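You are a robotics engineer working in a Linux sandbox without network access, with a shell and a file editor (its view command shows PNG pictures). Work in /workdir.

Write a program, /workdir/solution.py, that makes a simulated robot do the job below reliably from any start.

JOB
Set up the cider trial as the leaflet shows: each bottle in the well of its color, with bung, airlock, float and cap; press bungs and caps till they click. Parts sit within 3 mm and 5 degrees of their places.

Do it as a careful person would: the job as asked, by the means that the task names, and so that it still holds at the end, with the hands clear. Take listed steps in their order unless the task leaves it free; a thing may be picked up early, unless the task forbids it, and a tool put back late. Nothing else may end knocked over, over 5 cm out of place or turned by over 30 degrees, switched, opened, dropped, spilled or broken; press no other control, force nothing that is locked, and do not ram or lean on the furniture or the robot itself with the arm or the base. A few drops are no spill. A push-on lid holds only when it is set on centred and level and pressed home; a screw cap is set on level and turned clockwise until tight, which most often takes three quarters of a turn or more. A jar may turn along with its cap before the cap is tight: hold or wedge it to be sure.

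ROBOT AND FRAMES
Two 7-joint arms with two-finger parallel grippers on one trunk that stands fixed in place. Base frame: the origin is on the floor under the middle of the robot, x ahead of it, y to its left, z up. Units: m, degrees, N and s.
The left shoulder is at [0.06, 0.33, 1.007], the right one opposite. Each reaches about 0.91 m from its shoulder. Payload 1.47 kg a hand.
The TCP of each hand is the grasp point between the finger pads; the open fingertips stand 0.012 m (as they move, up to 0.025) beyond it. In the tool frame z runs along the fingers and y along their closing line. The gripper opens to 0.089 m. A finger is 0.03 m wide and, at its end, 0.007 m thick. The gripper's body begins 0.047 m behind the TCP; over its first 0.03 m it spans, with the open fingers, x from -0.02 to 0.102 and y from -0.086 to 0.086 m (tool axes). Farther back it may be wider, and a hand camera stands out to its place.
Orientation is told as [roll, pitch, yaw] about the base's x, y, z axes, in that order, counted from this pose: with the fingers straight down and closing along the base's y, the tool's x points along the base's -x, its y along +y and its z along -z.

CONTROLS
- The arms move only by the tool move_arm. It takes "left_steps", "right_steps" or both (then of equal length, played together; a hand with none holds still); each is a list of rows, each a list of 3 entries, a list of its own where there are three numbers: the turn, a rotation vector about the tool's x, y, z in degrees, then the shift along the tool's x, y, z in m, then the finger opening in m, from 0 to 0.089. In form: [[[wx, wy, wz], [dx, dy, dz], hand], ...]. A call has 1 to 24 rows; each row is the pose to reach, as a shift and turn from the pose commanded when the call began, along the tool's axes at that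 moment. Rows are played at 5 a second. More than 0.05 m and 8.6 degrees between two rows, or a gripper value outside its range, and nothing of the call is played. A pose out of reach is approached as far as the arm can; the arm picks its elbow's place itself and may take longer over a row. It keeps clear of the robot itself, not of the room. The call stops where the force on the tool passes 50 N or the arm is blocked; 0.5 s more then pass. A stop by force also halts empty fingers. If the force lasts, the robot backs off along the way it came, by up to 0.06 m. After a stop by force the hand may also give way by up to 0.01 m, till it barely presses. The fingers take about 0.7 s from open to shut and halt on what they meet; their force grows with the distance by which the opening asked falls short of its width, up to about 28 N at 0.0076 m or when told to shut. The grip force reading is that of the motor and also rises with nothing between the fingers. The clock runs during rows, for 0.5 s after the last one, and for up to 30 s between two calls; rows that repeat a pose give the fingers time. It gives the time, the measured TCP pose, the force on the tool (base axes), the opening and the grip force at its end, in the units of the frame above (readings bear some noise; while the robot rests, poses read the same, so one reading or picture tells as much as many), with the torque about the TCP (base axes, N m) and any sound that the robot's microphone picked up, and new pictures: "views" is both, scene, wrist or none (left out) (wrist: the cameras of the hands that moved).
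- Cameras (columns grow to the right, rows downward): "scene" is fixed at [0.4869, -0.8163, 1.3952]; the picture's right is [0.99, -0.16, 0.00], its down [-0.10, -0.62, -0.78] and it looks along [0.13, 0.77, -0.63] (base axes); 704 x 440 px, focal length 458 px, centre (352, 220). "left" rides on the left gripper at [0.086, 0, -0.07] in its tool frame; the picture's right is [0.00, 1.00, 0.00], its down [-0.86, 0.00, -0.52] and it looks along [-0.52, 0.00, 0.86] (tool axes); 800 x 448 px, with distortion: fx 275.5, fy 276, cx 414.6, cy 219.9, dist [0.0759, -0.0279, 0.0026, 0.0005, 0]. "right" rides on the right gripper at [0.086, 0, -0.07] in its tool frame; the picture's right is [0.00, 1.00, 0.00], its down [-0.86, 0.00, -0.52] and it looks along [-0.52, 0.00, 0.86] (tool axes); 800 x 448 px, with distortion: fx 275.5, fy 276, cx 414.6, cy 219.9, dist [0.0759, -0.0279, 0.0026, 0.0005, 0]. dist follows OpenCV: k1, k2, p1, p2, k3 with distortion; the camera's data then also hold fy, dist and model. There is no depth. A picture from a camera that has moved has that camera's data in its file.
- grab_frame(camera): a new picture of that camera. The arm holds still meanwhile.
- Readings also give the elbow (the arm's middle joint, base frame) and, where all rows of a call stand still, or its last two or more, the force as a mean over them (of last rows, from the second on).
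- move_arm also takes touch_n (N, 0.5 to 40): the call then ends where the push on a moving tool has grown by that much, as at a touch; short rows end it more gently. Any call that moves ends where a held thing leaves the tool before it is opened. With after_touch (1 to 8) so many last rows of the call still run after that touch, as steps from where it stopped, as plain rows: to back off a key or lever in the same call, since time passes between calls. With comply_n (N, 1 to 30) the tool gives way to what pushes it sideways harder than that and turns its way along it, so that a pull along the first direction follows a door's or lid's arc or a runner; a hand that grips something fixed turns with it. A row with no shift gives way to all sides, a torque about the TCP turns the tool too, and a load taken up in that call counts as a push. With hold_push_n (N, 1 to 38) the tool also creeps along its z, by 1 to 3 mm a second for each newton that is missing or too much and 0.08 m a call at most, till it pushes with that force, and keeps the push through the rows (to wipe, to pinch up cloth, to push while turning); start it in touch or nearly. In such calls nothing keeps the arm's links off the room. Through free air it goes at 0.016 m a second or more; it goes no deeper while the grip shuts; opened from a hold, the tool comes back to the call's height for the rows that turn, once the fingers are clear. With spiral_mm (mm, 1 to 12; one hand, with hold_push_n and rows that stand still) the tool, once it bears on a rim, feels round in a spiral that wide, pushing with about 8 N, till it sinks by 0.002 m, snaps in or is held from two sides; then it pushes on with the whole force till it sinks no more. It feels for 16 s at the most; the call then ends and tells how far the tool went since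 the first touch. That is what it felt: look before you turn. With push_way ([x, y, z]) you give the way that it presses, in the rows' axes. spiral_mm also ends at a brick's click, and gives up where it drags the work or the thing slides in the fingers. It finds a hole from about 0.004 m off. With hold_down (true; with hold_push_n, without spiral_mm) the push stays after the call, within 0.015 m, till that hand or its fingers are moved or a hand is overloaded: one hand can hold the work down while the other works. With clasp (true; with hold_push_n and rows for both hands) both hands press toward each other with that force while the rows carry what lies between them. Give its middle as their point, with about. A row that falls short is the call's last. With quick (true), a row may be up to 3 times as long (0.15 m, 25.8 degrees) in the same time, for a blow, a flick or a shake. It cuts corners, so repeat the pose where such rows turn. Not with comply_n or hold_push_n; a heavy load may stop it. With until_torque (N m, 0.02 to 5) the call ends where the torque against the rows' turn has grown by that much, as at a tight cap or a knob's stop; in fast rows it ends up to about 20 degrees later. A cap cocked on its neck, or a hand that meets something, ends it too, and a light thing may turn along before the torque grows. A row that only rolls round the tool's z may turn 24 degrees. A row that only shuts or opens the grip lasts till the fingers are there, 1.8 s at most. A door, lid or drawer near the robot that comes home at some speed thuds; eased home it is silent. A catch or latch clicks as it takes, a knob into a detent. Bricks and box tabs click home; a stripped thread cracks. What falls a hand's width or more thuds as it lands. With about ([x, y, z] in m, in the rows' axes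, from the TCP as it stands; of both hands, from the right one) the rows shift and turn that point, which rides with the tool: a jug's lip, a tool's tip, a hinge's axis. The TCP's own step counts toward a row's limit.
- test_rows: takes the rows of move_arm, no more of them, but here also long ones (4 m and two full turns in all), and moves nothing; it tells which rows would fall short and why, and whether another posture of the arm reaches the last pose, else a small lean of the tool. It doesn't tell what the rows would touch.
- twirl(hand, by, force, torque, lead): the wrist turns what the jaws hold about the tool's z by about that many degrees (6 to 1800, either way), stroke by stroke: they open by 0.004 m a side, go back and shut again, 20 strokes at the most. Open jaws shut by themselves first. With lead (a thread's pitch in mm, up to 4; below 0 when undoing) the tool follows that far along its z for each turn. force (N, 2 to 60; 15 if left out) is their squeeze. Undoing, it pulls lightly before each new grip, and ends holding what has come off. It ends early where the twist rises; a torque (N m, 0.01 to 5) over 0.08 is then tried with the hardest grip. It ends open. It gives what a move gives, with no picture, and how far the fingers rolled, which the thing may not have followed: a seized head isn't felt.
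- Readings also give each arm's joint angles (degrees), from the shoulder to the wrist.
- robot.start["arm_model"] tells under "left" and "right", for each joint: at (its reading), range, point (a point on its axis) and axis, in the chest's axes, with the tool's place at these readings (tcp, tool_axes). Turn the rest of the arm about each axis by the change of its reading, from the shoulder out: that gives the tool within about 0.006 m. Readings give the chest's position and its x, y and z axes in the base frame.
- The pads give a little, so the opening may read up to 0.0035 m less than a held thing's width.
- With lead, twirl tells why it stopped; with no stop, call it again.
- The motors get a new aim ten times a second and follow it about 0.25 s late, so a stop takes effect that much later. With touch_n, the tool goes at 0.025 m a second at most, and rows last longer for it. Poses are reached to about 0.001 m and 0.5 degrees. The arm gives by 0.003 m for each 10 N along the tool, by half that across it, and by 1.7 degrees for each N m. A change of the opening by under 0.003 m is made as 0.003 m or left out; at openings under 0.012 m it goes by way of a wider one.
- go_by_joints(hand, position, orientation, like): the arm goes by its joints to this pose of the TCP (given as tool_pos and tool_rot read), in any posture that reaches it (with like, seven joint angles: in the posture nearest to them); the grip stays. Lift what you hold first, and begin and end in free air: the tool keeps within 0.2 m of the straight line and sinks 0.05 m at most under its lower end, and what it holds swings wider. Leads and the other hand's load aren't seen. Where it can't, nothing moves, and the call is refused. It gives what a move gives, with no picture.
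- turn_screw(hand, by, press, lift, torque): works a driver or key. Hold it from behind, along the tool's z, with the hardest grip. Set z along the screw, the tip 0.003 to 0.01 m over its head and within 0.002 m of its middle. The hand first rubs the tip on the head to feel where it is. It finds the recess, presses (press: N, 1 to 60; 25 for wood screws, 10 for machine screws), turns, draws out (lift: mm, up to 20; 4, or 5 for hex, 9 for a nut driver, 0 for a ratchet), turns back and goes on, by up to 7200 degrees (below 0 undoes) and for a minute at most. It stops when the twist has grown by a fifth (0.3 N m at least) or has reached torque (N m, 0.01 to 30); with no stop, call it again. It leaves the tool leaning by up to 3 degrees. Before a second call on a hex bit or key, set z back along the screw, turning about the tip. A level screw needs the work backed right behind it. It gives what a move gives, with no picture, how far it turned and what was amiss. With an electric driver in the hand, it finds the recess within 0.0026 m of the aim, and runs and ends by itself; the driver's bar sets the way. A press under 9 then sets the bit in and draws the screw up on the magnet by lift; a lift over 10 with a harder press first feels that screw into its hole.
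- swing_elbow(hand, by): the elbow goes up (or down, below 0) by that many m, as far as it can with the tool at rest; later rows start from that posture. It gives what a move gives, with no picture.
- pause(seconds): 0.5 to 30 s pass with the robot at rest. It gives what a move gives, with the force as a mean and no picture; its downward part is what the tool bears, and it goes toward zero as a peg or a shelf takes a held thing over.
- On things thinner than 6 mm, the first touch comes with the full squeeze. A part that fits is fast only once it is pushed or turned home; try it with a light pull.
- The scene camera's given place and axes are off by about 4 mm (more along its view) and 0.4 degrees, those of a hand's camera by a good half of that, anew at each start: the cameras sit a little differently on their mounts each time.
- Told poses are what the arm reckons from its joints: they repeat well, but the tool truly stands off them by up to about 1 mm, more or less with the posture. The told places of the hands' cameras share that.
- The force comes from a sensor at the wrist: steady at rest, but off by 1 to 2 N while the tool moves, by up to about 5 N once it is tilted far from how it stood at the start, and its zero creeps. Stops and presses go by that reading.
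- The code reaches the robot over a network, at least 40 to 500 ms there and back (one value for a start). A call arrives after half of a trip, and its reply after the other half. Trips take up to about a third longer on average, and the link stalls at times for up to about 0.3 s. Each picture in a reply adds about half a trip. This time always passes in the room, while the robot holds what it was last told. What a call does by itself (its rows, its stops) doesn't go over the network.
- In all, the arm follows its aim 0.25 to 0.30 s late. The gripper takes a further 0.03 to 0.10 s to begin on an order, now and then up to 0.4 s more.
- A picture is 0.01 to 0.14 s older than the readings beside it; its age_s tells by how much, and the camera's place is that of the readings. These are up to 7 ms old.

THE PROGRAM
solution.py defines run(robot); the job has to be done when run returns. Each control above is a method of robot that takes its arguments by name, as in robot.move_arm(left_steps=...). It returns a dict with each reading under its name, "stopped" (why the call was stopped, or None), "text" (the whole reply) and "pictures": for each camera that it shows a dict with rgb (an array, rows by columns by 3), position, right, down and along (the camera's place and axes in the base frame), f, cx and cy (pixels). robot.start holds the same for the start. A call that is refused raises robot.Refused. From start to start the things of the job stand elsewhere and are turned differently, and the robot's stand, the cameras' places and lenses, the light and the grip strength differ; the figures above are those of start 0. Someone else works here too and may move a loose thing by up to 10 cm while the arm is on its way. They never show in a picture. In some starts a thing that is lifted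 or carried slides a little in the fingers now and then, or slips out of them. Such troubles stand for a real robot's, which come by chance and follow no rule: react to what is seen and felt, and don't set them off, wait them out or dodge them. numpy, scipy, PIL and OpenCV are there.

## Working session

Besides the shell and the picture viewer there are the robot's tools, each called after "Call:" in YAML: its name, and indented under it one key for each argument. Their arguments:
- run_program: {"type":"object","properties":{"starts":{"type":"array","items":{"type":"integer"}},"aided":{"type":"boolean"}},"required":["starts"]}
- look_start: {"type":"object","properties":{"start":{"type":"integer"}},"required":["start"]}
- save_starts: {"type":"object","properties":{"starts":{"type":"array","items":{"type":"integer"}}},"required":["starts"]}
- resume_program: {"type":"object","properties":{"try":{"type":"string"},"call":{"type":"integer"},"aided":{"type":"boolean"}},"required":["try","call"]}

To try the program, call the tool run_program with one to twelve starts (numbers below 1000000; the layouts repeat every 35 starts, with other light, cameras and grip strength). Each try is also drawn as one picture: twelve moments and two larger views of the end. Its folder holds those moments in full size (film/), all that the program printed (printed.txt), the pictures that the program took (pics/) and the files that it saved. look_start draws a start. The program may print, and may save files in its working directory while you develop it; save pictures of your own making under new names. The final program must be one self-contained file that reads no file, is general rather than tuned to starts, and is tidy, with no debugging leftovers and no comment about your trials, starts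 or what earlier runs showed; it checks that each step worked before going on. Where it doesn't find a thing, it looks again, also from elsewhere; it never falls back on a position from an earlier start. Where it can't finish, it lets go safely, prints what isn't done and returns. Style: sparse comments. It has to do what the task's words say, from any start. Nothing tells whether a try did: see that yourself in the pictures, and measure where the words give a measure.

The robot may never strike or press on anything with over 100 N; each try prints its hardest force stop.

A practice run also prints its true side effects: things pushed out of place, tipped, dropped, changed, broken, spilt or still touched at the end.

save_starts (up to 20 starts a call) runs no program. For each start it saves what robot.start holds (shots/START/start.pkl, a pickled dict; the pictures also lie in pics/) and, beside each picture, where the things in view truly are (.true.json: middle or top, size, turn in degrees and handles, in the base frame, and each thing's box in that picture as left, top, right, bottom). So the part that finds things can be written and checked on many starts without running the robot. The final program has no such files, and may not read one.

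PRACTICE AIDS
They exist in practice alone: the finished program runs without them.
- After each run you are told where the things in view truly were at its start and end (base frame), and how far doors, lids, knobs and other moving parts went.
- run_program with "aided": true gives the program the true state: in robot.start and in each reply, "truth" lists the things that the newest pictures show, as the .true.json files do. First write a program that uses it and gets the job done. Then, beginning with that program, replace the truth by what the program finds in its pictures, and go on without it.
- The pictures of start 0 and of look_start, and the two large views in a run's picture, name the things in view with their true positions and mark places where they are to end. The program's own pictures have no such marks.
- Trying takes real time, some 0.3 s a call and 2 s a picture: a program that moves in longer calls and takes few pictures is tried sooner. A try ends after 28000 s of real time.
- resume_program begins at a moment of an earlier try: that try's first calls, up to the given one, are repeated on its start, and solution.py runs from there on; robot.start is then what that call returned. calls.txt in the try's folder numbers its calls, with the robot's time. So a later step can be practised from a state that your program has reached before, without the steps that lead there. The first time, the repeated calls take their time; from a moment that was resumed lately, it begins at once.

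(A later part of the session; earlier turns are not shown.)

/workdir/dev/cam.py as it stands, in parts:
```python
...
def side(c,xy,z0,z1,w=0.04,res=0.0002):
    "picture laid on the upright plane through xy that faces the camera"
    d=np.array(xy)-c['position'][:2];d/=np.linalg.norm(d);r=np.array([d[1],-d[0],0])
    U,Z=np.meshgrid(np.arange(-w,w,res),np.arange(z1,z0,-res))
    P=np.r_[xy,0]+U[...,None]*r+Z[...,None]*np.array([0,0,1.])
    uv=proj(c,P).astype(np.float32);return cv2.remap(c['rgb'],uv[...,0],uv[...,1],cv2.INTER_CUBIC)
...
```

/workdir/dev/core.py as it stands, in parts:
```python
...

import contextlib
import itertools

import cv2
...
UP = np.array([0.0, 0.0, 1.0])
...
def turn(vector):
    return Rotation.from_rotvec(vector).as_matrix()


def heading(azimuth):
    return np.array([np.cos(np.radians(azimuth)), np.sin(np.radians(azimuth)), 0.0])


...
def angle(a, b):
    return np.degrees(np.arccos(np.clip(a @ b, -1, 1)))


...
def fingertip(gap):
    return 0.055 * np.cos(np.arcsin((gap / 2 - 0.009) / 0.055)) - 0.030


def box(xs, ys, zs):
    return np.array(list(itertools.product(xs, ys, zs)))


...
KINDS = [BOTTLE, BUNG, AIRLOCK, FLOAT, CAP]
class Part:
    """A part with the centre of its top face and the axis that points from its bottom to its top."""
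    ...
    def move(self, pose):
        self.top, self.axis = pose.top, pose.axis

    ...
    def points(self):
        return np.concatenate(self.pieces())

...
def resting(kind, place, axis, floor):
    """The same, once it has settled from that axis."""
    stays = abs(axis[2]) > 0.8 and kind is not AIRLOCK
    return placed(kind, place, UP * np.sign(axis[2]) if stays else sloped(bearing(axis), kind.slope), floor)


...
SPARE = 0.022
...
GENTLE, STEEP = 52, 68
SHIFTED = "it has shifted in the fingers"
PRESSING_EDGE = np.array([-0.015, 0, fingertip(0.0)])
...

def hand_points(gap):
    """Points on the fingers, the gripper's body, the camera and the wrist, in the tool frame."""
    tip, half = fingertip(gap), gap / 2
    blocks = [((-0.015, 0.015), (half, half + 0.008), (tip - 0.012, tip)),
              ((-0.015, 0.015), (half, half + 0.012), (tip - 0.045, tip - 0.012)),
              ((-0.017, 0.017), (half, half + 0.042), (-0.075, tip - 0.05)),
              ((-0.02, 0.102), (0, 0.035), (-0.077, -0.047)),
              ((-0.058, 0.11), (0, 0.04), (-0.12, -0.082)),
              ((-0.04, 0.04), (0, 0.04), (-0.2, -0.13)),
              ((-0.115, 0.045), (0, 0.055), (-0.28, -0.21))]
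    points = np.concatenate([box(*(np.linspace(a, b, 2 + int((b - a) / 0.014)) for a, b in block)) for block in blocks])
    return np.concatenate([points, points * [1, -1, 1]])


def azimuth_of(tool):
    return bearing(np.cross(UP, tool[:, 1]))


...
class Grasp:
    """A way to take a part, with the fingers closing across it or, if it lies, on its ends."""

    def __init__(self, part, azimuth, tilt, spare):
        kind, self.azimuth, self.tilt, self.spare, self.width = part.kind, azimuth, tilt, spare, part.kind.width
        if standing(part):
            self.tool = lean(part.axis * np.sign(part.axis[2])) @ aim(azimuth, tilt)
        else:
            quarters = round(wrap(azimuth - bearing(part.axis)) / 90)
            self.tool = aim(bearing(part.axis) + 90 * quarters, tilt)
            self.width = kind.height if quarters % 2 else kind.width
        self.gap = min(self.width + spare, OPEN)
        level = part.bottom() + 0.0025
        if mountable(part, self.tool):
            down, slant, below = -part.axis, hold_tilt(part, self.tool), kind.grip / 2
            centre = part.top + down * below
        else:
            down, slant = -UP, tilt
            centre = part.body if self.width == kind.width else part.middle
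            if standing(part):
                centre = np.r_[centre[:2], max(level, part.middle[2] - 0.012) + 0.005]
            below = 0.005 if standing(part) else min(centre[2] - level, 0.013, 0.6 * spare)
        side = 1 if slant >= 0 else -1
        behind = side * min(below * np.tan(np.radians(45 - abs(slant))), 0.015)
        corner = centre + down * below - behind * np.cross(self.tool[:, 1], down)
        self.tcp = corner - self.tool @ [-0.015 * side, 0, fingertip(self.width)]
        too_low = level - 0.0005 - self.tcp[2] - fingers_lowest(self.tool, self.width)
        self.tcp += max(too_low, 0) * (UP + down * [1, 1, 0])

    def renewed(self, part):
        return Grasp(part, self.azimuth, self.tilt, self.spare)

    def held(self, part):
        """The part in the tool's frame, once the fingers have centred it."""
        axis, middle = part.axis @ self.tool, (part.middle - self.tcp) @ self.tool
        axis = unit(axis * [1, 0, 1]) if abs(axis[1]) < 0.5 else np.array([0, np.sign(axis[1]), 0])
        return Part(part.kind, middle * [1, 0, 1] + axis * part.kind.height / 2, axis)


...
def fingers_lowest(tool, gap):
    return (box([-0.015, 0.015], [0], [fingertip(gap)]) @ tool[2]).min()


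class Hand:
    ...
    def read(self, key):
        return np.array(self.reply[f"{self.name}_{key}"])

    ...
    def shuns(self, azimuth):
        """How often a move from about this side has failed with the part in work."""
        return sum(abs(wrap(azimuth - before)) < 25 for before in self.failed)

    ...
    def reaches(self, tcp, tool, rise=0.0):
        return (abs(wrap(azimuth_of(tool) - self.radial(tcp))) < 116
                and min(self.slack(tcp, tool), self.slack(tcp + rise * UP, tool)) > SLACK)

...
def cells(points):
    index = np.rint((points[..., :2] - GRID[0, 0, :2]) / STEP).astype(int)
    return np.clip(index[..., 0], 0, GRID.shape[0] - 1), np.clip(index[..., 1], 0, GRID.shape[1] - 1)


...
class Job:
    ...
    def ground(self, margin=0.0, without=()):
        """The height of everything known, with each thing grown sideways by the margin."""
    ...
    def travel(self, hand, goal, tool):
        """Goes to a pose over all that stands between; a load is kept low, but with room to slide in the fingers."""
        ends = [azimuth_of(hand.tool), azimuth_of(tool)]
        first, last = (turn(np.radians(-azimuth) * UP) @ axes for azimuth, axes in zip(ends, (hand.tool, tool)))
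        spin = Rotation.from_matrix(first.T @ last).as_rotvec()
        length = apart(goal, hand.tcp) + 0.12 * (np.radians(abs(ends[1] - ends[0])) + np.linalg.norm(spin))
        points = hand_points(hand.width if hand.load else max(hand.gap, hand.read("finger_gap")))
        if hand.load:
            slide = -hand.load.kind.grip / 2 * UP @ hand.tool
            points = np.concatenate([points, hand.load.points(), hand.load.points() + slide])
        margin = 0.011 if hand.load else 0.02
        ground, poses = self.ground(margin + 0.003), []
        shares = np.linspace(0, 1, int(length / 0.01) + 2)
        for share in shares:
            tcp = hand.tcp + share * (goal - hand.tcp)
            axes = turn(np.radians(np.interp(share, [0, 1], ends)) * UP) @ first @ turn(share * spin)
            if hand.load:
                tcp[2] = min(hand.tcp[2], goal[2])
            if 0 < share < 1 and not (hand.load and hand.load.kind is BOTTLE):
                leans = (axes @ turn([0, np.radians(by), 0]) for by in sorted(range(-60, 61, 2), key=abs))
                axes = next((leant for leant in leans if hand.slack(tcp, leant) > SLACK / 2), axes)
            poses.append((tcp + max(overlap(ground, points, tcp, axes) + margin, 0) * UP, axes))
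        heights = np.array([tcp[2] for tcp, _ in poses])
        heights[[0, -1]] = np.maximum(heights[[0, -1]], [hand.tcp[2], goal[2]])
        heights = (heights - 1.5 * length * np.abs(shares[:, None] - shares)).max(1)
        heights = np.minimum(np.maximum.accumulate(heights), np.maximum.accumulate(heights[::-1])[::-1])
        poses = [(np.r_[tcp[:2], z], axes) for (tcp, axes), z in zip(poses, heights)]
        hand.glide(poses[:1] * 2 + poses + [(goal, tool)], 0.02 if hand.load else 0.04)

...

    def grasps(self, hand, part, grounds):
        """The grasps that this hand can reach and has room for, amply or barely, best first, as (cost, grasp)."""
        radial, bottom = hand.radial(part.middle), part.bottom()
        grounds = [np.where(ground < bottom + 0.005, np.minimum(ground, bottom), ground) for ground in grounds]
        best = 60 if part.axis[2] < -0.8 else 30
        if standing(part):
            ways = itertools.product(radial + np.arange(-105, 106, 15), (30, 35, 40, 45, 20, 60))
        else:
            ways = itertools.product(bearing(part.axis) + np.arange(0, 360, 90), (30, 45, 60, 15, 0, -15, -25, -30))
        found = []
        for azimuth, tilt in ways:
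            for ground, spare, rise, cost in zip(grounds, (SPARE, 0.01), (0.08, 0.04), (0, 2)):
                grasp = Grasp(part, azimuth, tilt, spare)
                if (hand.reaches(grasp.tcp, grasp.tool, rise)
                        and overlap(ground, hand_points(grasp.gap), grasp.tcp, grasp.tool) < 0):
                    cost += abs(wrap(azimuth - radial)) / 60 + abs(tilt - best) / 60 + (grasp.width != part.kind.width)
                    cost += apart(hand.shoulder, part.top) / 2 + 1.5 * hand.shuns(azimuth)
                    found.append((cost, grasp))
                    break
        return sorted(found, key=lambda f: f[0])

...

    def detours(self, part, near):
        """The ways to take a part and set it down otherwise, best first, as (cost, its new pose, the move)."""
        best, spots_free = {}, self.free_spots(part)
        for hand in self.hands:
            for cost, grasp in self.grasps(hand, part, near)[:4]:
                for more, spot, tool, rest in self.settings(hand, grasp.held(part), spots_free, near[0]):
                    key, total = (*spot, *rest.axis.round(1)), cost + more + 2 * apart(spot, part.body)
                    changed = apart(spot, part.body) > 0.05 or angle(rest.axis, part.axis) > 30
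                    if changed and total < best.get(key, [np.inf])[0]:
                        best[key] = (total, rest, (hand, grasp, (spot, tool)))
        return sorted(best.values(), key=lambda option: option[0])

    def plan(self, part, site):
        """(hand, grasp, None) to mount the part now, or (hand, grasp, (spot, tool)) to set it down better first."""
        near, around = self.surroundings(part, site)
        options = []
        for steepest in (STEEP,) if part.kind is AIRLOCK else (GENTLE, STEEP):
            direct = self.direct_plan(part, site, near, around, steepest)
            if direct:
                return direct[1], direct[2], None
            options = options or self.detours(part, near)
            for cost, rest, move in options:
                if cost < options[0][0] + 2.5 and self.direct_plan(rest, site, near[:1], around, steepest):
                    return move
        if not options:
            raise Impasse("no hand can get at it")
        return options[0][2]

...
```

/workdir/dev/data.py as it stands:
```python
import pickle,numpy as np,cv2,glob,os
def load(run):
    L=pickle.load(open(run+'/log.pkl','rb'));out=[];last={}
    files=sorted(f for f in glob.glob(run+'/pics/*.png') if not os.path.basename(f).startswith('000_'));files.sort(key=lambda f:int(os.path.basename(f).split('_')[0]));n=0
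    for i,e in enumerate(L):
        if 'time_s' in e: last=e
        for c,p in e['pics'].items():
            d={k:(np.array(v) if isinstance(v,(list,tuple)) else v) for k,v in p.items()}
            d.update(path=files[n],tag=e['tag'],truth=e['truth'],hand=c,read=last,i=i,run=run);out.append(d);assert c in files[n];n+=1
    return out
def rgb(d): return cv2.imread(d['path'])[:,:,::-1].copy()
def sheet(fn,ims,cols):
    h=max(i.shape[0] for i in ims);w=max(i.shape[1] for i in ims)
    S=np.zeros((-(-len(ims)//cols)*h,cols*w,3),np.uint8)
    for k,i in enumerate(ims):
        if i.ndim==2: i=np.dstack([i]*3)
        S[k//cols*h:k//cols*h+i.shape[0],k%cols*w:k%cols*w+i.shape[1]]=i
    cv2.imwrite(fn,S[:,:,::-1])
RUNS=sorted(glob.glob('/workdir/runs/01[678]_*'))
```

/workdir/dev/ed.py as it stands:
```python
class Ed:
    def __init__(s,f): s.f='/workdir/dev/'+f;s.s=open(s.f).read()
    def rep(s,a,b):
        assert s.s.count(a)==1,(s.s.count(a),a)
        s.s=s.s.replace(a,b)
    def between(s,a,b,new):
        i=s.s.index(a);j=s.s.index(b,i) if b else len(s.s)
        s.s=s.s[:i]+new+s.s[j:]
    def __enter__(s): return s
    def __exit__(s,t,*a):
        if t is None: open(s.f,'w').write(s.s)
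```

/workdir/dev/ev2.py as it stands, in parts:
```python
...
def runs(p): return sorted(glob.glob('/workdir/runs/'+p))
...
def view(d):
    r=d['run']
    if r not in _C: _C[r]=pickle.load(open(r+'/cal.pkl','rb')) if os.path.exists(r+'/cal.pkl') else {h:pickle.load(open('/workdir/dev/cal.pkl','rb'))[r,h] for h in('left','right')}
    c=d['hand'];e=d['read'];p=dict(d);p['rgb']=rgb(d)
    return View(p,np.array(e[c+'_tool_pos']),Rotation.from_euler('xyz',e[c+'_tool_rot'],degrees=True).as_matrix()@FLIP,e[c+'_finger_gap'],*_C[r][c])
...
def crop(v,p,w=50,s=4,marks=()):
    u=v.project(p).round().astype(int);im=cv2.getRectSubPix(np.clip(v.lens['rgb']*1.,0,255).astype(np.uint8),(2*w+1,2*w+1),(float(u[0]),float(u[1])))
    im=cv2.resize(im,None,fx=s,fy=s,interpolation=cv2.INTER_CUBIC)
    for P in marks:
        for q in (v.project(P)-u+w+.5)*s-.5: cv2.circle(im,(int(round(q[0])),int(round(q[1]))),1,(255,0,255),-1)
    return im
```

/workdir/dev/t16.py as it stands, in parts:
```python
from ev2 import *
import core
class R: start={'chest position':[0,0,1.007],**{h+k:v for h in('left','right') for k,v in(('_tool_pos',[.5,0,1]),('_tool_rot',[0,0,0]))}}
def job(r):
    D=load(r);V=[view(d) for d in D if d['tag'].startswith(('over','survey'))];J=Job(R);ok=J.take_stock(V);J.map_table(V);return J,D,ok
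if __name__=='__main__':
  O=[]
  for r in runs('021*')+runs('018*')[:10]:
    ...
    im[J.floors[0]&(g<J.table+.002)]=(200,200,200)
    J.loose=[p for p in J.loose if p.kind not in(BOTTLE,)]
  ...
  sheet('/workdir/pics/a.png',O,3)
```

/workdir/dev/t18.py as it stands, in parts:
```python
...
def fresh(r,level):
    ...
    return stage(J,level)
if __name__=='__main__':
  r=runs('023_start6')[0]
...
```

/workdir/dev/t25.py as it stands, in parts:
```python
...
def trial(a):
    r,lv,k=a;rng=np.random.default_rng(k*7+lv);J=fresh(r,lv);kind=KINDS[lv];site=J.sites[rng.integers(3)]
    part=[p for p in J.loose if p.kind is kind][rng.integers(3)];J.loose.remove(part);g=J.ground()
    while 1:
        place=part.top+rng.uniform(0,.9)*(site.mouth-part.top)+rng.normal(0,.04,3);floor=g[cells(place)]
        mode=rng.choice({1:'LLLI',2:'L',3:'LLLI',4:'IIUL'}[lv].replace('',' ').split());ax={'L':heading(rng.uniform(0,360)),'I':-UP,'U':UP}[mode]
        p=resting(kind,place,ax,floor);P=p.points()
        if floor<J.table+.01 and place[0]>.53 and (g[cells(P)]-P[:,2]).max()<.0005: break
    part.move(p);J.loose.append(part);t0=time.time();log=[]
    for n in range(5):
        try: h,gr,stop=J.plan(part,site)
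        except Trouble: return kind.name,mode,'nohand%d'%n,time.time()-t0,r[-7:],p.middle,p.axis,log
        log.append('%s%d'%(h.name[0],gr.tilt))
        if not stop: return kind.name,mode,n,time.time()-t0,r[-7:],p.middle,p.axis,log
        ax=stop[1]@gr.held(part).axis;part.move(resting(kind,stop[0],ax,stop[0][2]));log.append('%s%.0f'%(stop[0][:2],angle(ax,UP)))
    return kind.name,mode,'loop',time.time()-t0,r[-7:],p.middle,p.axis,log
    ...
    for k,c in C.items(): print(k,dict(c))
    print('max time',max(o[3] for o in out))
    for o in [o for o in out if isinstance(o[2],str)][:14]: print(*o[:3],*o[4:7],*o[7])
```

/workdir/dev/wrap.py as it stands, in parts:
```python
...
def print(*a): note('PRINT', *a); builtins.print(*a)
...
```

```bash
cd /workdir/dev; f(){ echo "== $1"; awk -v t=$2 '$1+0>=t' ../runs/038_start$1/out.txt | grep -v "=measure\|=identify\|stopped stopped.*as much\|>plan\|>recover" | sed 's/  */ /g' | cut -c1-150 | head -${3:-30}; }; f 51 830 60 | tail -52; f 54 840 26; f 56 710 44
```

```text
 861.1 >search #387 float[ 0.7745 -0.3456 0.792 ]
 867.0 >examine #391 float[ 0.7073 -0.3214 0.7922]
 879.4 =examine (float[ 0.7074 -0.3219 0.7901] 0.908)
 879.4 =plan (right G(1,30,w26) None)
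 879.4 >pick #397 right float[ 0.7074 -0.3219 0.7901] G(1,30,w26)
 891.8 =pick True
 891.8 >insert #404 right float[ 0.7075 -0.3222 0.7906] site[ 0.683 -0.057]
 901.0 =find_held (float[ 0.6328 -0.0808 1.0134] 0.980)
 911.1 release at [ 0.682 -0.0583 0.9905] F [ 0.4 -0.4 0. ] part z 0.9739
 914.5 >seated #412 float[ 0.6834 -0.0579 0.9411] site[ 0.683 -0.057]
 918.8 =seated True
 918.8 >mount #416 cap[ 0.5934 -0.4112 0.7579] site[0.728 0.107]
 918.8 =plan (right G(-9,35,w39) None)
 918.8 >pick #416 right cap[ 0.5934 -0.4112 0.7579] G(-9,35,w39)
 934.3 =pick True
 934.3 >insert #424 right cap[ 0.5945 -0.4114 0.7611] site[0.728 0.107]
 939.4 DROP cap [ 0.621 -0.255 0.822]
 941.1 PRINT The cap: dropped.
 943.1 >search #427 cap[ 0.5945 -0.4114 0.7611]
 949.5 >examine #431 cap[ 0.6219 -0.218 0.7543]
 965.8 unfold right [ 102. 39. -134. 128. 41. 56. -30.] [ 4. -24. -14. 126. -0. 48. -11.]
 974.6 =examine (cap[ 0.6225 -0.2183 0.7425][-0. 0. -1.] 0.889)
 974.6 =plan (left G(-59,60,w39) ([0.594 0.045 0.74 ] R(-112,-30))) cpu 4s
 974.6 >pick #440 left cap[ 0.6225 -0.2183 0.7425][-0. 0. -1.] G(-59,60,w39)
1004.9 =pick True
1004.9 >put_down #449 left cap[ 0.6229 -0.2175 0.7401][ 0.01 -0.07 -1. ] [0.594 0.045 0.74 ] R(-112,-30)
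1019.1 release at [0.5864 0.026 0.7727] F [ 0.3 -0.2 0.6] part z 0.7601
1023.1 =plan (right G(68,0,w39) ([0.594 0.045 0.74 ] R(35,60))) cpu 6s
1023.1 >pick #454 right cap[0.5963 0.0506 0.7597][0.38 0.93 0. ] G(68,0,w39)
1059.5 =pick True
1059.5 >put_down #464 right cap[0.5963 0.048 0.7607][ 0.38 0.93 -0.04] [0.594 0.045 0.74 ] R(35,60)
1069.6 release at [0.5877 0.0403 0.7654] F [ 0.1 -0.6 0.5] part z 0.7628
1073.2 =plan (left G(-28,30,w39) None)
1073.2 >pick #469 left cap[0.594 0.045 0.7524] G(-28,30,w39)
1087.3 unfold right [ 84. -18. -83. 94. 151. -60. -156.] [ 2. -24. -13. 126. 0. 48. -12.]
1102.6 =pick True
1102.6 >insert #480 left cap[0.5951 0.0417 0.7517] site[0.728 0.107]
1107.5 =find_held (cap[0.6757 0.122 0.9811] 0.947)
1115.2 release at [0.7297 0.1061 0.9748] F [-0.8 -0.5 3.4] part z 0.9545
1119.1 >seated #486 cap[0.7287 0.1059 0.9551] site[0.728 0.107]
1150.7 =seated True
1150.7 >press #497 cap[0.7295 0.1057 0.9564] site[0.728 0.107]
1165.9 heard snap
1168.2 =press True
1168.2 >mount #507 cap[ 0.6842 -0.4118 0.7574] site[0.705 0.025]
1168.2 =plan (right G(-7,30,w39) None)
1168.2 >pick #507 right cap[ 0.6842 -0.4118 0.7574] G(-7,30,w39)
1188.9 =pick True
1188.9 >insert #516 right cap[ 0.6844 -0.4117 0.7613] site[0.705 0.025]
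1202.3 =find_held (cap[ 0.659 -0.0045 0.981 ] 1.000)
1209.8 release at [0.7062 0.0221 0.978 ] F [-0.6 -0.9 3.9] part z 0.9560
1214.0 >seated #524 cap[0.7061 0.0217 0.9553] site[0.705 0.025]
== 54
 840.1 =pick True
 840.1 >insert #355 right float[ 0.594 -0.346 0.7887] site[0.681 0.034]
 842.0 DROP float [ 0.596 -0.321 0.852]
 844.0 PRINT The float: dropped.
 846.1 >search #358 float[ 0.594 -0.346 0.7887]
 852.4 >examine #362 float[ 0.6027 -0.3403 0.7605][-0.36 0.93 -0. ]
 875.3 =examine (float[ 0.6034 -0.3394 0.7594][-0.36 0.93 -0.02] 0.886)
 875.3 =plan (right G(291,45,w26) ([ 0.618 -0.348 0.746] R(-23,-30)))
 875.3 >pick #372 right float[ 0.6034 -0.3394 0.7594][-0.36 0.93 -0.02] G(291,45,w26)
 891.8 =pick True
 891.8 >put_down #379 right float[ 0.6031 -0.3405 0.7607][-0.36 0.93 -0.08] [ 0.618 -0.348 0.746] R(-23,-30)
 903.2 release at [ 0.6311 -0.3531 0.7824] F [-0.4 0.1 -0.8] part z 0.7912
 907.2 =plan (right G(-2,30,w26) None)
 907.2 >pick #384 right float[ 0.618 -0.348 0.7878] G(-2,30,w26)
 911.1 =pick False
 911.1 =plan (right G(-2,60,w26) ([ 0.618 -0.348 0.746] R(-86,-30)))
 911.1 >pick #386 right float[ 0.6223 -0.3506 0.7463][ 0. -0. -1.] G(-2,60,w26)
 924.7 =pick True
 924.7 >put_down #393 right float[ 0.6221 -0.3506 0.7488][-0. -0. -1.] [ 0.618 -0.348 0.746] R(-86,-30)
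 933.0 PRINT The float: the arm did not get through.
 934.7 >put_down #396 right float[ 0.6221 -0.3506 0.7488][-0. -0. -1.] [ 0.618 -0.348 0.746] R(-23,-30)
 936.0 PRINT The float: the arm did not get through.
 937.3 >put_down #398 right float[ 0.6221 -0.3506 0.7488][-0. -0. -1.] [ 0.618 -0.348 0.746] R(82,-30)
 940.0 PRINT The float: the arm did not get through.
 941.3 >put_down #401 right float[ 0.6221 -0.3506 0.7488][-0. -0. -1.] [ 0.618 -0.348 0.746] R(-23,-30)
 942.6 PRINT The float: the arm did not get through.
== 56
 712.0 =pick True
 712.0 >insert #388 right float[ 0.5912 -0.365 0.7901] site[0.696 0.091]
 715.7 DROP float [ 0.606 -0.248 0.85 ]
 717.3 PRINT The float: dropped.
 718.9 >search #391 float[ 0.5912 -0.365 0.7901]
 723.9 >examine #395 float[ 0.6073 -0.2408 0.7575][-0.21 0.98 0.07]
 733.4 =examine (float[ 0.6142 -0.2706 0.7813][ 0.14 -0.57 0.81] 0.755) cpu 4s
 733.4 =plan (right G(97,20,w26) ([ 0.612 -0.195 0.739] R(14,20)))
 733.4 >pick #401 right float[ 0.6142 -0.2706 0.7813][ 0.14 -0.57 0.81] G(97,20,w26)
 752.1 =pick True
 752.1 >put_down #409 right float[ 0.6148 -0.2698 0.7822][ 0.14 -0.54 0.83] [ 0.612 -0.195 0.739] R(14,20)
 759.6 release at [ 0.6139 -0.1939 0.7975] F [0.3 0.3 0.6] part z 0.7827
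 762.6 =plan (right G(14,30,w26) None)
 762.6 >pick #413 right float[ 0.612 -0.195 0.781] G(14,30,w26)
 770.1 =pick True
 770.1 >insert #420 right float[ 0.6123 -0.1947 0.7818] site[0.696 0.091]
 778.2 =find_held (float[0.6509 0.0605 1.0148] 0.942)
 785.4 release at [0.6941 0.0902 0.9902] F [0.3 0.7 0.9] part z 0.9750
 788.0 >seated #427 float[0.6965 0.0913 0.942 ] site[0.696 0.091]
 791.4 =seated True
 791.4 >mount #431 float[ 0.6823 -0.364 0.7888] site[0.694 0.007]
 791.4 =plan (right G(-3,30,w26) None)
 791.4 >pick #431 right float[ 0.6823 -0.364 0.7888] G(-3,30,w26)
 804.9 =pick True
 804.9 >insert #439 right float[ 0.681 -0.3635 0.7898] site[0.694 0.007]
 809.4 stopped stopped in row 20 (right hand): the held thing left the tool; the commanded pose is now th
 809.4 PRINT The float: it slipped out of the fingers.
 811.0 >search #441 float[ 0.681 -0.3635 0.7898]
 816.1 >examine #445 float[ 0.696 -0.1463 0.7569][0.92 0.38 0.13]
 839.3 =examine (float[ 0.6951 -0.146 0.7547][0.91 0.41 0.04] 0.852)
 839.3 PRINT The float: no hand can get at it.
 841.2 >search #456 float[ 0.6951 -0.146 0.7547][0.91 0.41 0.04]
 846.4 >examine #460 float[ 0.6947 -0.1462 0.7551][0.91 0.41 0.03]
 867.6 =examine (float[ 0.695 -0.1459 0.754 ][0.91 0.41 0.02] 0.864)
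 867.6 PRINT The float: no hand can get at it.
 869.6 >mount #471 float[ 0.7716 -0.3623 0.7898] site[ 0.692 -0.078]
 869.6 =plan (right G(-3,30,w26) None)
 869.6 >pick #471 right float[ 0.7716 -0.3623 0.7898] G(-3,30,w26)
 879.3 =pick True
 879.3 >insert #478 right float[ 0.7711 -0.3623 0.7902] site[ 0.692 -0.078]
 888.3 =find_held (float[ 0.6409 -0.0997 1.0136] 0.946)
 895.5 release at [ 0.6906 -0.079 0.9906] F [0.4 0.9 1. ] part z 0.9751
 898.1 >seated #485 float[ 0.6918 -0.0788 0.942 ] site[ 0.692 -0.078]
 901.5 =seated True
```

```bash
cd /workdir/dev; cat ../runs/038_start51/printed.txt; grep -c "=seated True" ../runs/038_start51/out.txt; grep "PRINT Not" ../runs/038_start5*/out.txt; cat > t50.py <<'EOF'
from ev2 import *
ims=[]
for r,t,p in (('038_start50',730,[.755,-.234,.785]),('038_start56',830,[.676,-.154,.753])):
    D=[d for d in load('/workdir/runs/'+r) if d['tag'].startswith('examine') and abs(d['read']['time_s']-t)<14][:3]
    ims.append(np.hstack([crop(view(d),np.array(p),110,2) for d in D]))
cv2.imwrite('/tmp/a.png',np.vstack(ims)[...,::-1])
EOF
python t50.py; python lg.py 038_start54 390 404 right float | cut -c1-200
```

```text
15
../runs/038_start50/out.txt:1153.5 PRINT Not done in well 1: airlock, float, cap.
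../runs/038_start54/out.txt: 961.0 PRINT Not done in well 1: float, cap.
../runs/038_start54/out.txt: 961.0 PRINT Not done in well 2: float, cap.
../runs/038_start54/out.txt: 961.0 PRINT Not done in well 3: float, cap.
../runs/038_start56/out.txt:1303.1 PRINT Not done in well 2: float, cap.
390 922.0 [ 0.6101 -0.35    0.7831] az-2 t60 sl307 F [-0.9  0.3 -1.2] g 0.0483 [-34  50  36 139   7 -64 -31] [0.623, -0.35, 0.769] 180  
392 924.7 [ 0.6101 -0.35    0.7832] az-2 t60 sl307 F [-1.   0.2 -1.1] g 0.0256 [-34  50  36 139   7 -64 -31] [0.623, -0.35, 0.769] 180  
393 930.5 [ 0.6154 -0.3562  0.8022] az-52 t5 sl182 F [-0.8  0.  -0.8] g 0.0256 [ -20   63   48   61  129  -70 -102] [0.613, -0.353, 0.784] 125  
394 933.0 [ 0.6157 -0.3582  0.8021] az-66 t-8 sl149 F [-0.2  0.3 -1.1] g 0.0256 [ -15   82   67   26  122  -89 -105] [0.612, -0.35, 0.785] 112  ['right hand out of reach, approached as far as the arm 
395 934.7 [ 0.614  -0.3582  0.8355] az-66 t-8 sl147 F [-0.6 -0.1 -1.2] g 0.0256 [ -15   80   72   25  117  -93 -105] [0.611, -0.35, 0.818] 112  ['right hand out of reach, approached as far as the arm 
396 936.0 [ 0.6128 -0.3576  0.8279] az-64 t-9 sl147 F [-0.5  0.3 -1.2] g 0.0256 [ -16   80   74   27  116  -93 -105] [0.609, -0.35, 0.811] 111  ['right hand out of reach, approached as far as the arm 
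397 937.3 [ 0.6106 -0.3571  0.8491] az-64 t-9 sl147 F [-0.6  0.1 -1.2] g 0.0256 [ -18   77   72   31  120  -93 -103] [0.607, -0.349, 0.832] 111  ['right hand out of reach, approached as far as the arm
398 938.8 [ 0.6093 -0.3557  0.8254] az-58 t-10 sl147 F [-0.4 -0.1 -1.1] g 0.0256 [ -16   80   72   26  119  -93 -112] [0.605, -0.348, 0.808] 111  ['right hand out of reach, approached as far as the ar
399 940.0 [ 0.6088 -0.3555  0.8259] az-57 t-10 sl147 F [-0.4 -0.1 -1.1] g 0.0256 [ -15   81   71   24  119  -93 -113] [0.604, -0.348, 0.809] 111  ['right hand out of reach, approached as far as the ar
400 941.3 [ 0.6089 -0.3554  0.8476] az-57 t-9 sl146 F [-0.3  0.1 -1.2] g 0.0256 [ -17   78   73   29  119  -94 -111] [0.604, -0.348, 0.83] 111  ['right hand out of reach, approached as far as the arm 
401 942.6 [ 0.6075 -0.3542  0.8411] az-56 t-10 sl147 F [-0.6  0.5 -0.6] g 0.0256 [ -13   80   71   20  120  -95 -117] [0.603, -0.346, 0.824] 110  ['right hand out of reach, approached as far as the ar
402 944.3 [ 0.6075 -0.3548  0.8706] az-56 t-10 sl145 F [-0.3 -0.2 -1.2] g 0.0256 [ -16   76   69   26  123  -95 -114] [0.603, -0.347, 0.854] 111  ['right hand out of reach, approached as far as the ar
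403 945.6 [ 0.6084 -0.3548  0.8673] az-56 t-10 sl145 F [-0.4 -0.2 -0.8] g 0.0256 [ -17   76   69   28  124  -94 -113] [0.604, -0.347, 0.85] 110  ['right hand out of reach, approached as far as the arm
```

View /tmp/a.png

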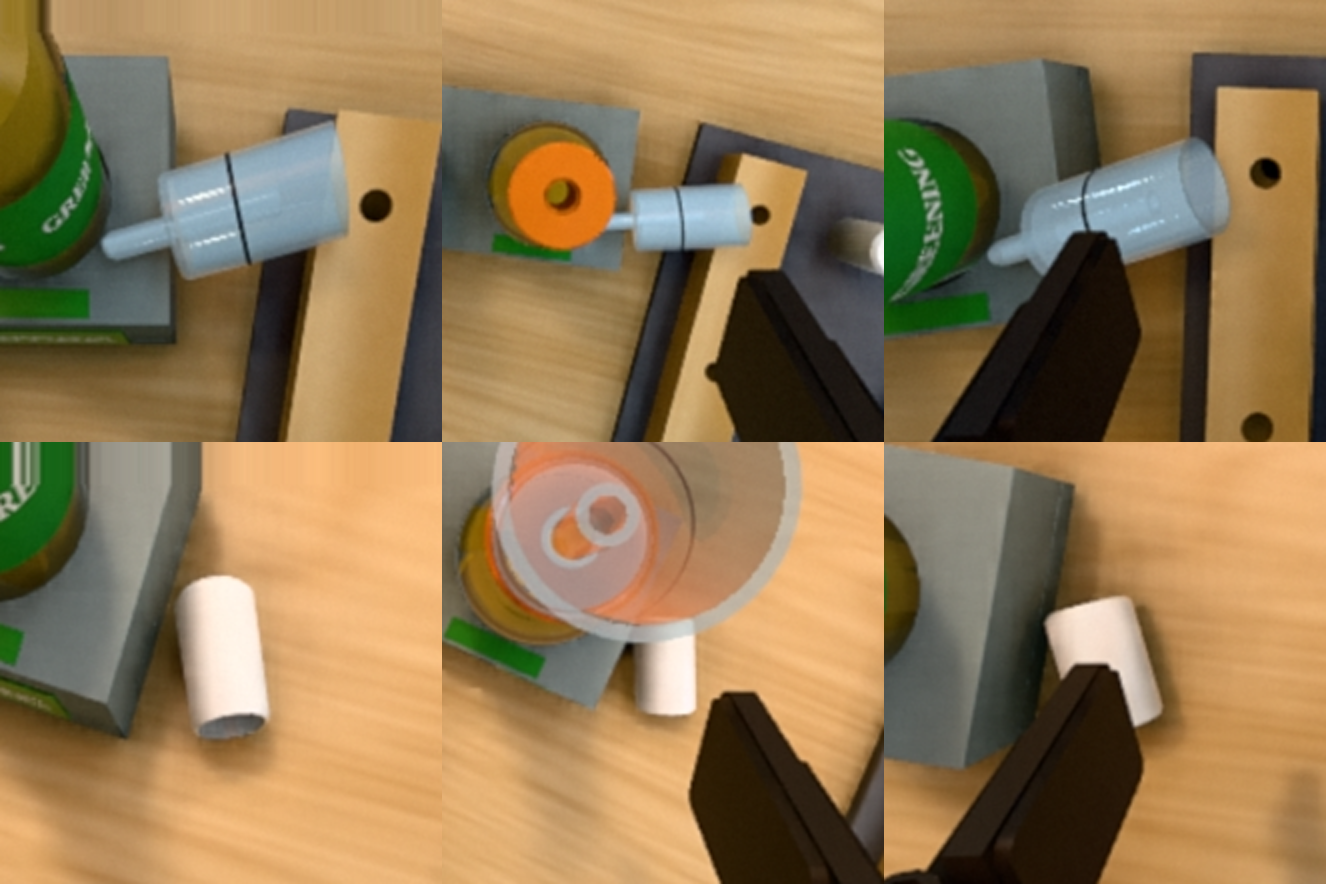

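```bash
cd /workdir/dev; cat t18.py | head -40; cat > t51.py <<'EOF'
from t18 import *
import sys,time,collections
from multiprocessing import Pool
def scene(r,lv,k):
    rng=np.random.default_rng(k*7+lv);J=fresh(r,lv);kind=KINDS[lv];site=J.sites[rng.integers(3)]
    part=[p for p in J.loose if p.kind is kind][rng.integers(3)];J.loose.remove(part);g=J.ground()
    def put(place,ax):
        floor=g[cells(place)];p=resting(kind,place,ax,floor);P=p.points()
        return p if floor<J.table+.01 and place[0]>.54 and (g[cells(P)]-P[:,2]).max()<.0005 else None
    while 1:
        place=part.top+rng.uniform(0,.7)*(site.mouth-part.top)+rng.normal(0,.02,3)
        mode=rng.choice(list({1:'LLIU',2:'L',3:'LLLI',4:'IIUU'}[lv]));a=rng.uniform(0,360);ax={'L':heading(a),'I':-UP,'U':UP}[mode]
        p=put(place,ax)
        if not p: continue
        way=heading(a+90);hit=False
        for _ in range(int(rng.uniform(0,60))):
            q=put(place+.002*way,ax)
            if not q: hit=True;break
            p,place=q,place+.002*way
        break
    part.move(p);J.loose.append(part);return J,part,site,mode+'h'*hit
def trial(a):
    J,part,site,mode=scene(*a);kind=part.kind;p=Part(kind,part.top,part.axis);t0=time.time();log=[]
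    for n in range(6):
        try: h,gr,stop=J.plan(part,site)
        except Trouble: return kind.name,mode,'nohand%d'%n,time.time()-t0,a,p.middle,p.axis,log
        log.append('%s%d'%(h.name[0],gr.tilt))
        if not stop: return kind.name,mode,n,time.time()-t0,a,p.middle,p.axis,log
        ax=stop[1]@gr.held(part).axis;part.move(resting(kind,stop[0],ax,stop[0][2]));log.append('%s%.0f'%(stop[0][:2],angle(ax,UP)))
    return kind.name,mode,'loop',time.time()-t0,a,p.middle,p.axis,log
if __name__=='__main__':
    RR=runs('023*')+runs('022*')
    for r in RR: fresh(r,0)
    jobs=pickle.load(open('/tmp/bad.pkl','rb')) if sys.argv[1]=='bad' else [(RR[k%len(RR)],lv,k) for lv in(1,2,3,4) for k in range(int(sys.argv[1]))]
    with Pool(2) as P: out=P.map(trial,jobs,1)
    C=collections.defaultdict(collections.Counter)
    for o in out: C[o[0],str(o[1])][o[2]]+=1
    for k,c in sorted(C.items()): print(k,dict(c))
    print('max time',max(o[3] for o in out));bad=[o for o in out if isinstance(o[2],str)];print(len(bad),'of',len(out))
    if sys.argv[1]!='bad': pickle.dump([o[4] for o in bad],open('/tmp/bad.pkl','wb'))
    for o in bad[:14]: print(*o[:3],o[4][2],*o[5:7],*o[7])
EOF
cat v2.py v3.py m2.py > core.py; time timeout 560 python t51.py 50
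```

```text
from t16 import *
import copy
def stage(J,level):
    """all sites filled up to level (count of parts)"""
    for k,kind in enumerate(KINDS[:level]):
        J.loose=[p for p in J.loose if p.kind is not kind]
        for s in J.sites: s.parts.append(s.home(kind))
    return J
_J={}
def fresh(r,level):
    if r not in _J:
        fn='/tmp/job_%s.pkl'%os.path.basename(r)
        if not os.path.exists(fn):
            J,D,ok=job(r);pickle.dump(dict(block=J.block,table=J.table,fixed=J.fixed,floors=J.floors,loose=[(p.kind.name,p.top) for p in J.loose],mouths=[s.mouth for s in J.sites]),open(fn,'wb'))
        _J[r]=pickle.load(open(fn,'rb'))
    d=_J[r];J=Job(R);J.block,J.table,J.fixed,J.floors=d['block'],d['table'],d['fixed'],d['floors']
    J.loose=[Part(KD[k],t) for k,t in d['loose']];J.sites=[Site(None,m) for m in d['mouths']]
    return stage(J,level)
if __name__=='__main__':
  r=runs('023_start6')[0]
  for kind,lv in((FLOAT,3),(CAP,4),(AIRLOCK,2),(BUNG,1)):
    J=fresh(r,lv);site=J.sites[1];near=J.ground(.003);around=J.ground(.003,site.parts)
    for hand in J.hands:
        s=''
        for yaw in range(0,360,30):
            p=resting(kind,np.array([.6,-.1]),heading(yaw),J.table)
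            G=[g for c,g in J.grasps(hand,p,near) if mountable(p,g.tool)]
            s+=' %d:%s'%(yaw,','.join('%d%s'%(g.tilt,'+' if J.delivery(hand,g.held(p),site,around) is not None else '-') for g in G))
        print(kind.name,hand.name,s)
    p=resting(kind,np.array([.6,-.1]),heading(60),J.table)
    for t in(-30,-25,-15):
        g=Grasp(p,60,t);P=g.tcp+hand_points(g.gap)@g.tool.T;i=P[:,2].argmin();print('   ',t,g.tcp,'lowest',P[i,2]-J.table,hand_points(g.gap)[i],hold_tilt(p,g.tool))
    p=resting(kind,np.array([.6,-.1]),-UP,J.table)
    for t in(45,60,65):
        g=Grasp(p,30,t);P=g.tcp+hand_points(g.gap)@g.tool.T;i=P[:,2].argmin();print('   inv',t,g.tcp,'lowest',P[i,2]-J.table,hand_points(g.gap)[i])
('airlock', 'L') {0: 4, 1: 12, 'nohand0': 3}
('airlock', 'Lh') {1: 14, 'nohand0': 16, 0: 1}
('bung', 'I') {1: 12}
('bung', 'Ih') {1: 1}
('bung', 'L') {1: 12, 0: 2, 'nohand0': 2}
('bung', 'Lh') {1: 11, 0: 1}
('bung', 'U') {0: 6}
('bung', 'Uh') {0: 3}
('cap', 'I') {2: 18, 1: 2, 'nohand0': 1}
('cap', 'Ih') {2: 5}
('cap', 'U') {0: 15}
('cap', 'Uh') {0: 6, 'nohand0': 2, 1: 1}
('float', 'I') {2: 7}
('float', 'Ih') {2: 10, 'nohand0': 2, 1: 1}
('float', 'L') {1: 12, 2: 2, 'nohand0': 1}
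('float', 'Lh') {2: 2, 1: 7, 'nohand0': 6}
max time 13.399431467056274
33 of 200
bung L nohand0 5 [0.807 0.065 0.757] [-0.884 -0.2    0.423]
bung L nohand0 43 [0.793 0.146 0.755] [-0.25  -0.871  0.423]
airlock Lh nohand0 1 [ 0.67  -0.188  0.757] [ 0.862 -0.507  0.   ]
airlock Lh nohand0 5 [ 0.631 -0.241  0.758] [-0.951  0.308  0.   ]
airlock Lh nohand0 9 [ 0.792 -0.227  0.756] [-0.655  0.756  0.   ]
airlock L nohand0 12 [ 0.736 -0.177  0.758] [ 0.271 -0.963  0.   ]
airlock L nohand0 18 [ 0.727 -0.246  0.755] [-0.659 -0.752  0.   ]
airlock Lh nohand0 21 [ 0.798 -0.242  0.756] [-0.996 -0.094  0.   ]
airlock Lh nohand0 22 [ 0.766 -0.188  0.757] [0.998 0.056 0.   ]
airlock Lh nohand0 24 [ 0.755 -0.169  0.758] [0.839 0.544 0.   ]
airlock Lh nohand0 26 [ 0.764 -0.236  0.757] [0.995 0.102 0.   ]
airlock Lh nohand0 29 [ 0.656 -0.193  0.758] [ 0.801 -0.598  0.   ]
airlock Lh nohand0 30 [ 0.682 -0.26   0.755] [-0.566  0.824  0.   ]
airlock Lh nohand0 32 [ 0.692 -0.24   0.758] [ 0.987 -0.16   0.   ]
real	4m5.971s
user	7m59.325s
sys	0m4.079s
```

```bash
cd /workdir/dev; cp m2.py m2_037.py; cp v2.py v2_037.py; python - <<'EOF'
from ed import Ed
with Ed('m2.py') as e:
    e.rep('''    """A way to take a part, with the fingers closing across it or, if it lies, on its ends."""

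    def __init__(self, part, azimuth, tilt, spare):
        kind, self.azimuth, self.tilt, self.spare, self.width = part.kind, azimuth, tilt, spare, part.kind.width
''','''    """A way to take a part, with the fingers closing across it or, if it lies, on its ends.

    Where room or reach is short, the hand can be shifted off the part's middle and rolled to one side.
    """

    def __init__(self, part, azimuth, tilt, spare, shift=0.0, roll=0):
        self.azimuth, self.tilt, self.spare, self.shift, self.roll = azimuth, tilt, spare, shift, roll
        kind, self.width = part.kind, part.kind.width
''')
    e.rep('''        self.tcp = corner - self.tool @ [-0.015 * side, 0, fingertip(self.width)]
''','''        tcp, out = corner - self.tool @ [-0.015 * side, 0, fingertip(self.width)], heading(azimuth_of(self.tool))
        spin = turn(np.radians(roll) * out)
        self.tcp, self.tool = centre + spin @ (tcp - centre) + shift * out, spin @ self.tool
''')
    e.rep('''        return Grasp(part, self.azimuth, self.tilt, self.spare)
''','''        return Grasp(part, self.azimuth, self.tilt, self.spare, self.shift, self.roll)

    def bites(self, part):
        """True if the pads reach over the part's axis."""
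        x, _, z = ((np.linspace(part.top, 2 * part.body - part.top, 9)[1:-1] - self.tcp) @ self.tool).T
        return ((np.abs(x) < 0.014) & (z < fingertip(self.width) - 0.001)).any()
''')
    e.rep('''box([-0.015, 0.015], [0], [fingertip(gap)])''','''box([-0.015, 0.015], [-gap / 2 - 0.008, gap / 2 + 0.008], [fingertip(gap)])''')
    e.rep('''    def grasps(self, hand, part, grounds):''','''    def grasps(self, hand, part, grounds, offsets=((0, 0),)):''')
    e.rep('''        for azimuth, tilt in ways:
            for ground, spare, rise, cost in zip(grounds, (SPARE, 0.01), (0.08, 0.04), (0, 2)):
                grasp = Grasp(part, azimuth, tilt, spare)
                if (hand.reaches(grasp.tcp, grasp.tool, rise)
''','''        for (azimuth, tilt), (shift, roll) in itertools.product(ways, offsets):
            for ground, spare, rise, cost in zip(grounds, (SPARE, 0.01), (0.08, 0.04), (0, 2)):
                grasp = Grasp(part, azimuth, tilt, spare, shift, roll)
                if (hand.reaches(grasp.tcp, grasp.tool, rise) and (shift == roll == 0 or grasp.bites(part))
''')
    e.rep('''+ 1.5 * hand.shuns(azimuth)
                    found''','''+ 1.5 * hand.shuns(azimuth)
                    cost += 50 * abs(shift) + abs(roll) / 20
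                    found''')
    e.rep('''    def detours(self, part, near):''','''    def detours(self, part, near, offsets):''')
    e.rep('''self.grasps(hand, part, near)[:4]''','''self.grasps(hand, part, near, offsets)[:4]''')
    e.rep('''options = options or self.detours(part, near)''','''options = options or self.detours(part, near, [(0, 0)]) or self.detours(part, near, AWKWARD)''')
    e.rep('''SHIFTED = ''','''AWKWARD = list(itertools.product((0, -0.006, 0.006, -0.012, 0.012, -0.02, 0.02), (0, -12, 12, -24, 24)))
SHIFTED = ''')
    e.rep('''def hand_points(gap):''','''@functools.lru_cache(64)
def hand_points(gap):''')
    e.rep('''max(hand.gap, hand.read("finger_gap")))''','''max(hand.gap, float(hand.read("finger_gap"))))''')
with Ed('v2.py') as e:
    e.rep('import contextlib\n','import contextlib\nimport functools\n')
EOF
cat v2.py v3.py m2.py > core.py; sed -i 's/for o in bad\[:14\]: print(\*o\[:3\],o\[4\]\[2\]/for o in bad[:20]: print(*o[:3],o[4][2]/' t51.py; time timeout 560 python t51.py bad
```

```text
('airlock', 'L') {1: 3}
('airlock', 'Lh') {1: 15, 'nohand0': 1}
('bung', 'L') {1: 2}
('cap', 'I') {2: 1}
('cap', 'Uh') {1: 1, 'nohand0': 1}
('float', 'Ih') {2: 2}
('float', 'L') {1: 1}
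('float', 'Lh') {1: 2, 'nohand0': 2, 2: 2}
max time 6.274998903274536
4 of 33
airlock Lh nohand0 26 [ 0.764 -0.236  0.757] [0.995 0.102 0.   ]
float Lh nohand0 17 [ 0.75  -0.227  0.754] [0.803 0.596 0.   ]
float Lh nohand0 31 [ 0.756 -0.096  0.752] [0.146 0.989 0.   ]
cap Uh nohand0 44 [ 0.782 -0.328  0.755] [0. 0. 1.]
real	0m43.852s
user	1m24.969s
sys	0m0.691s
```

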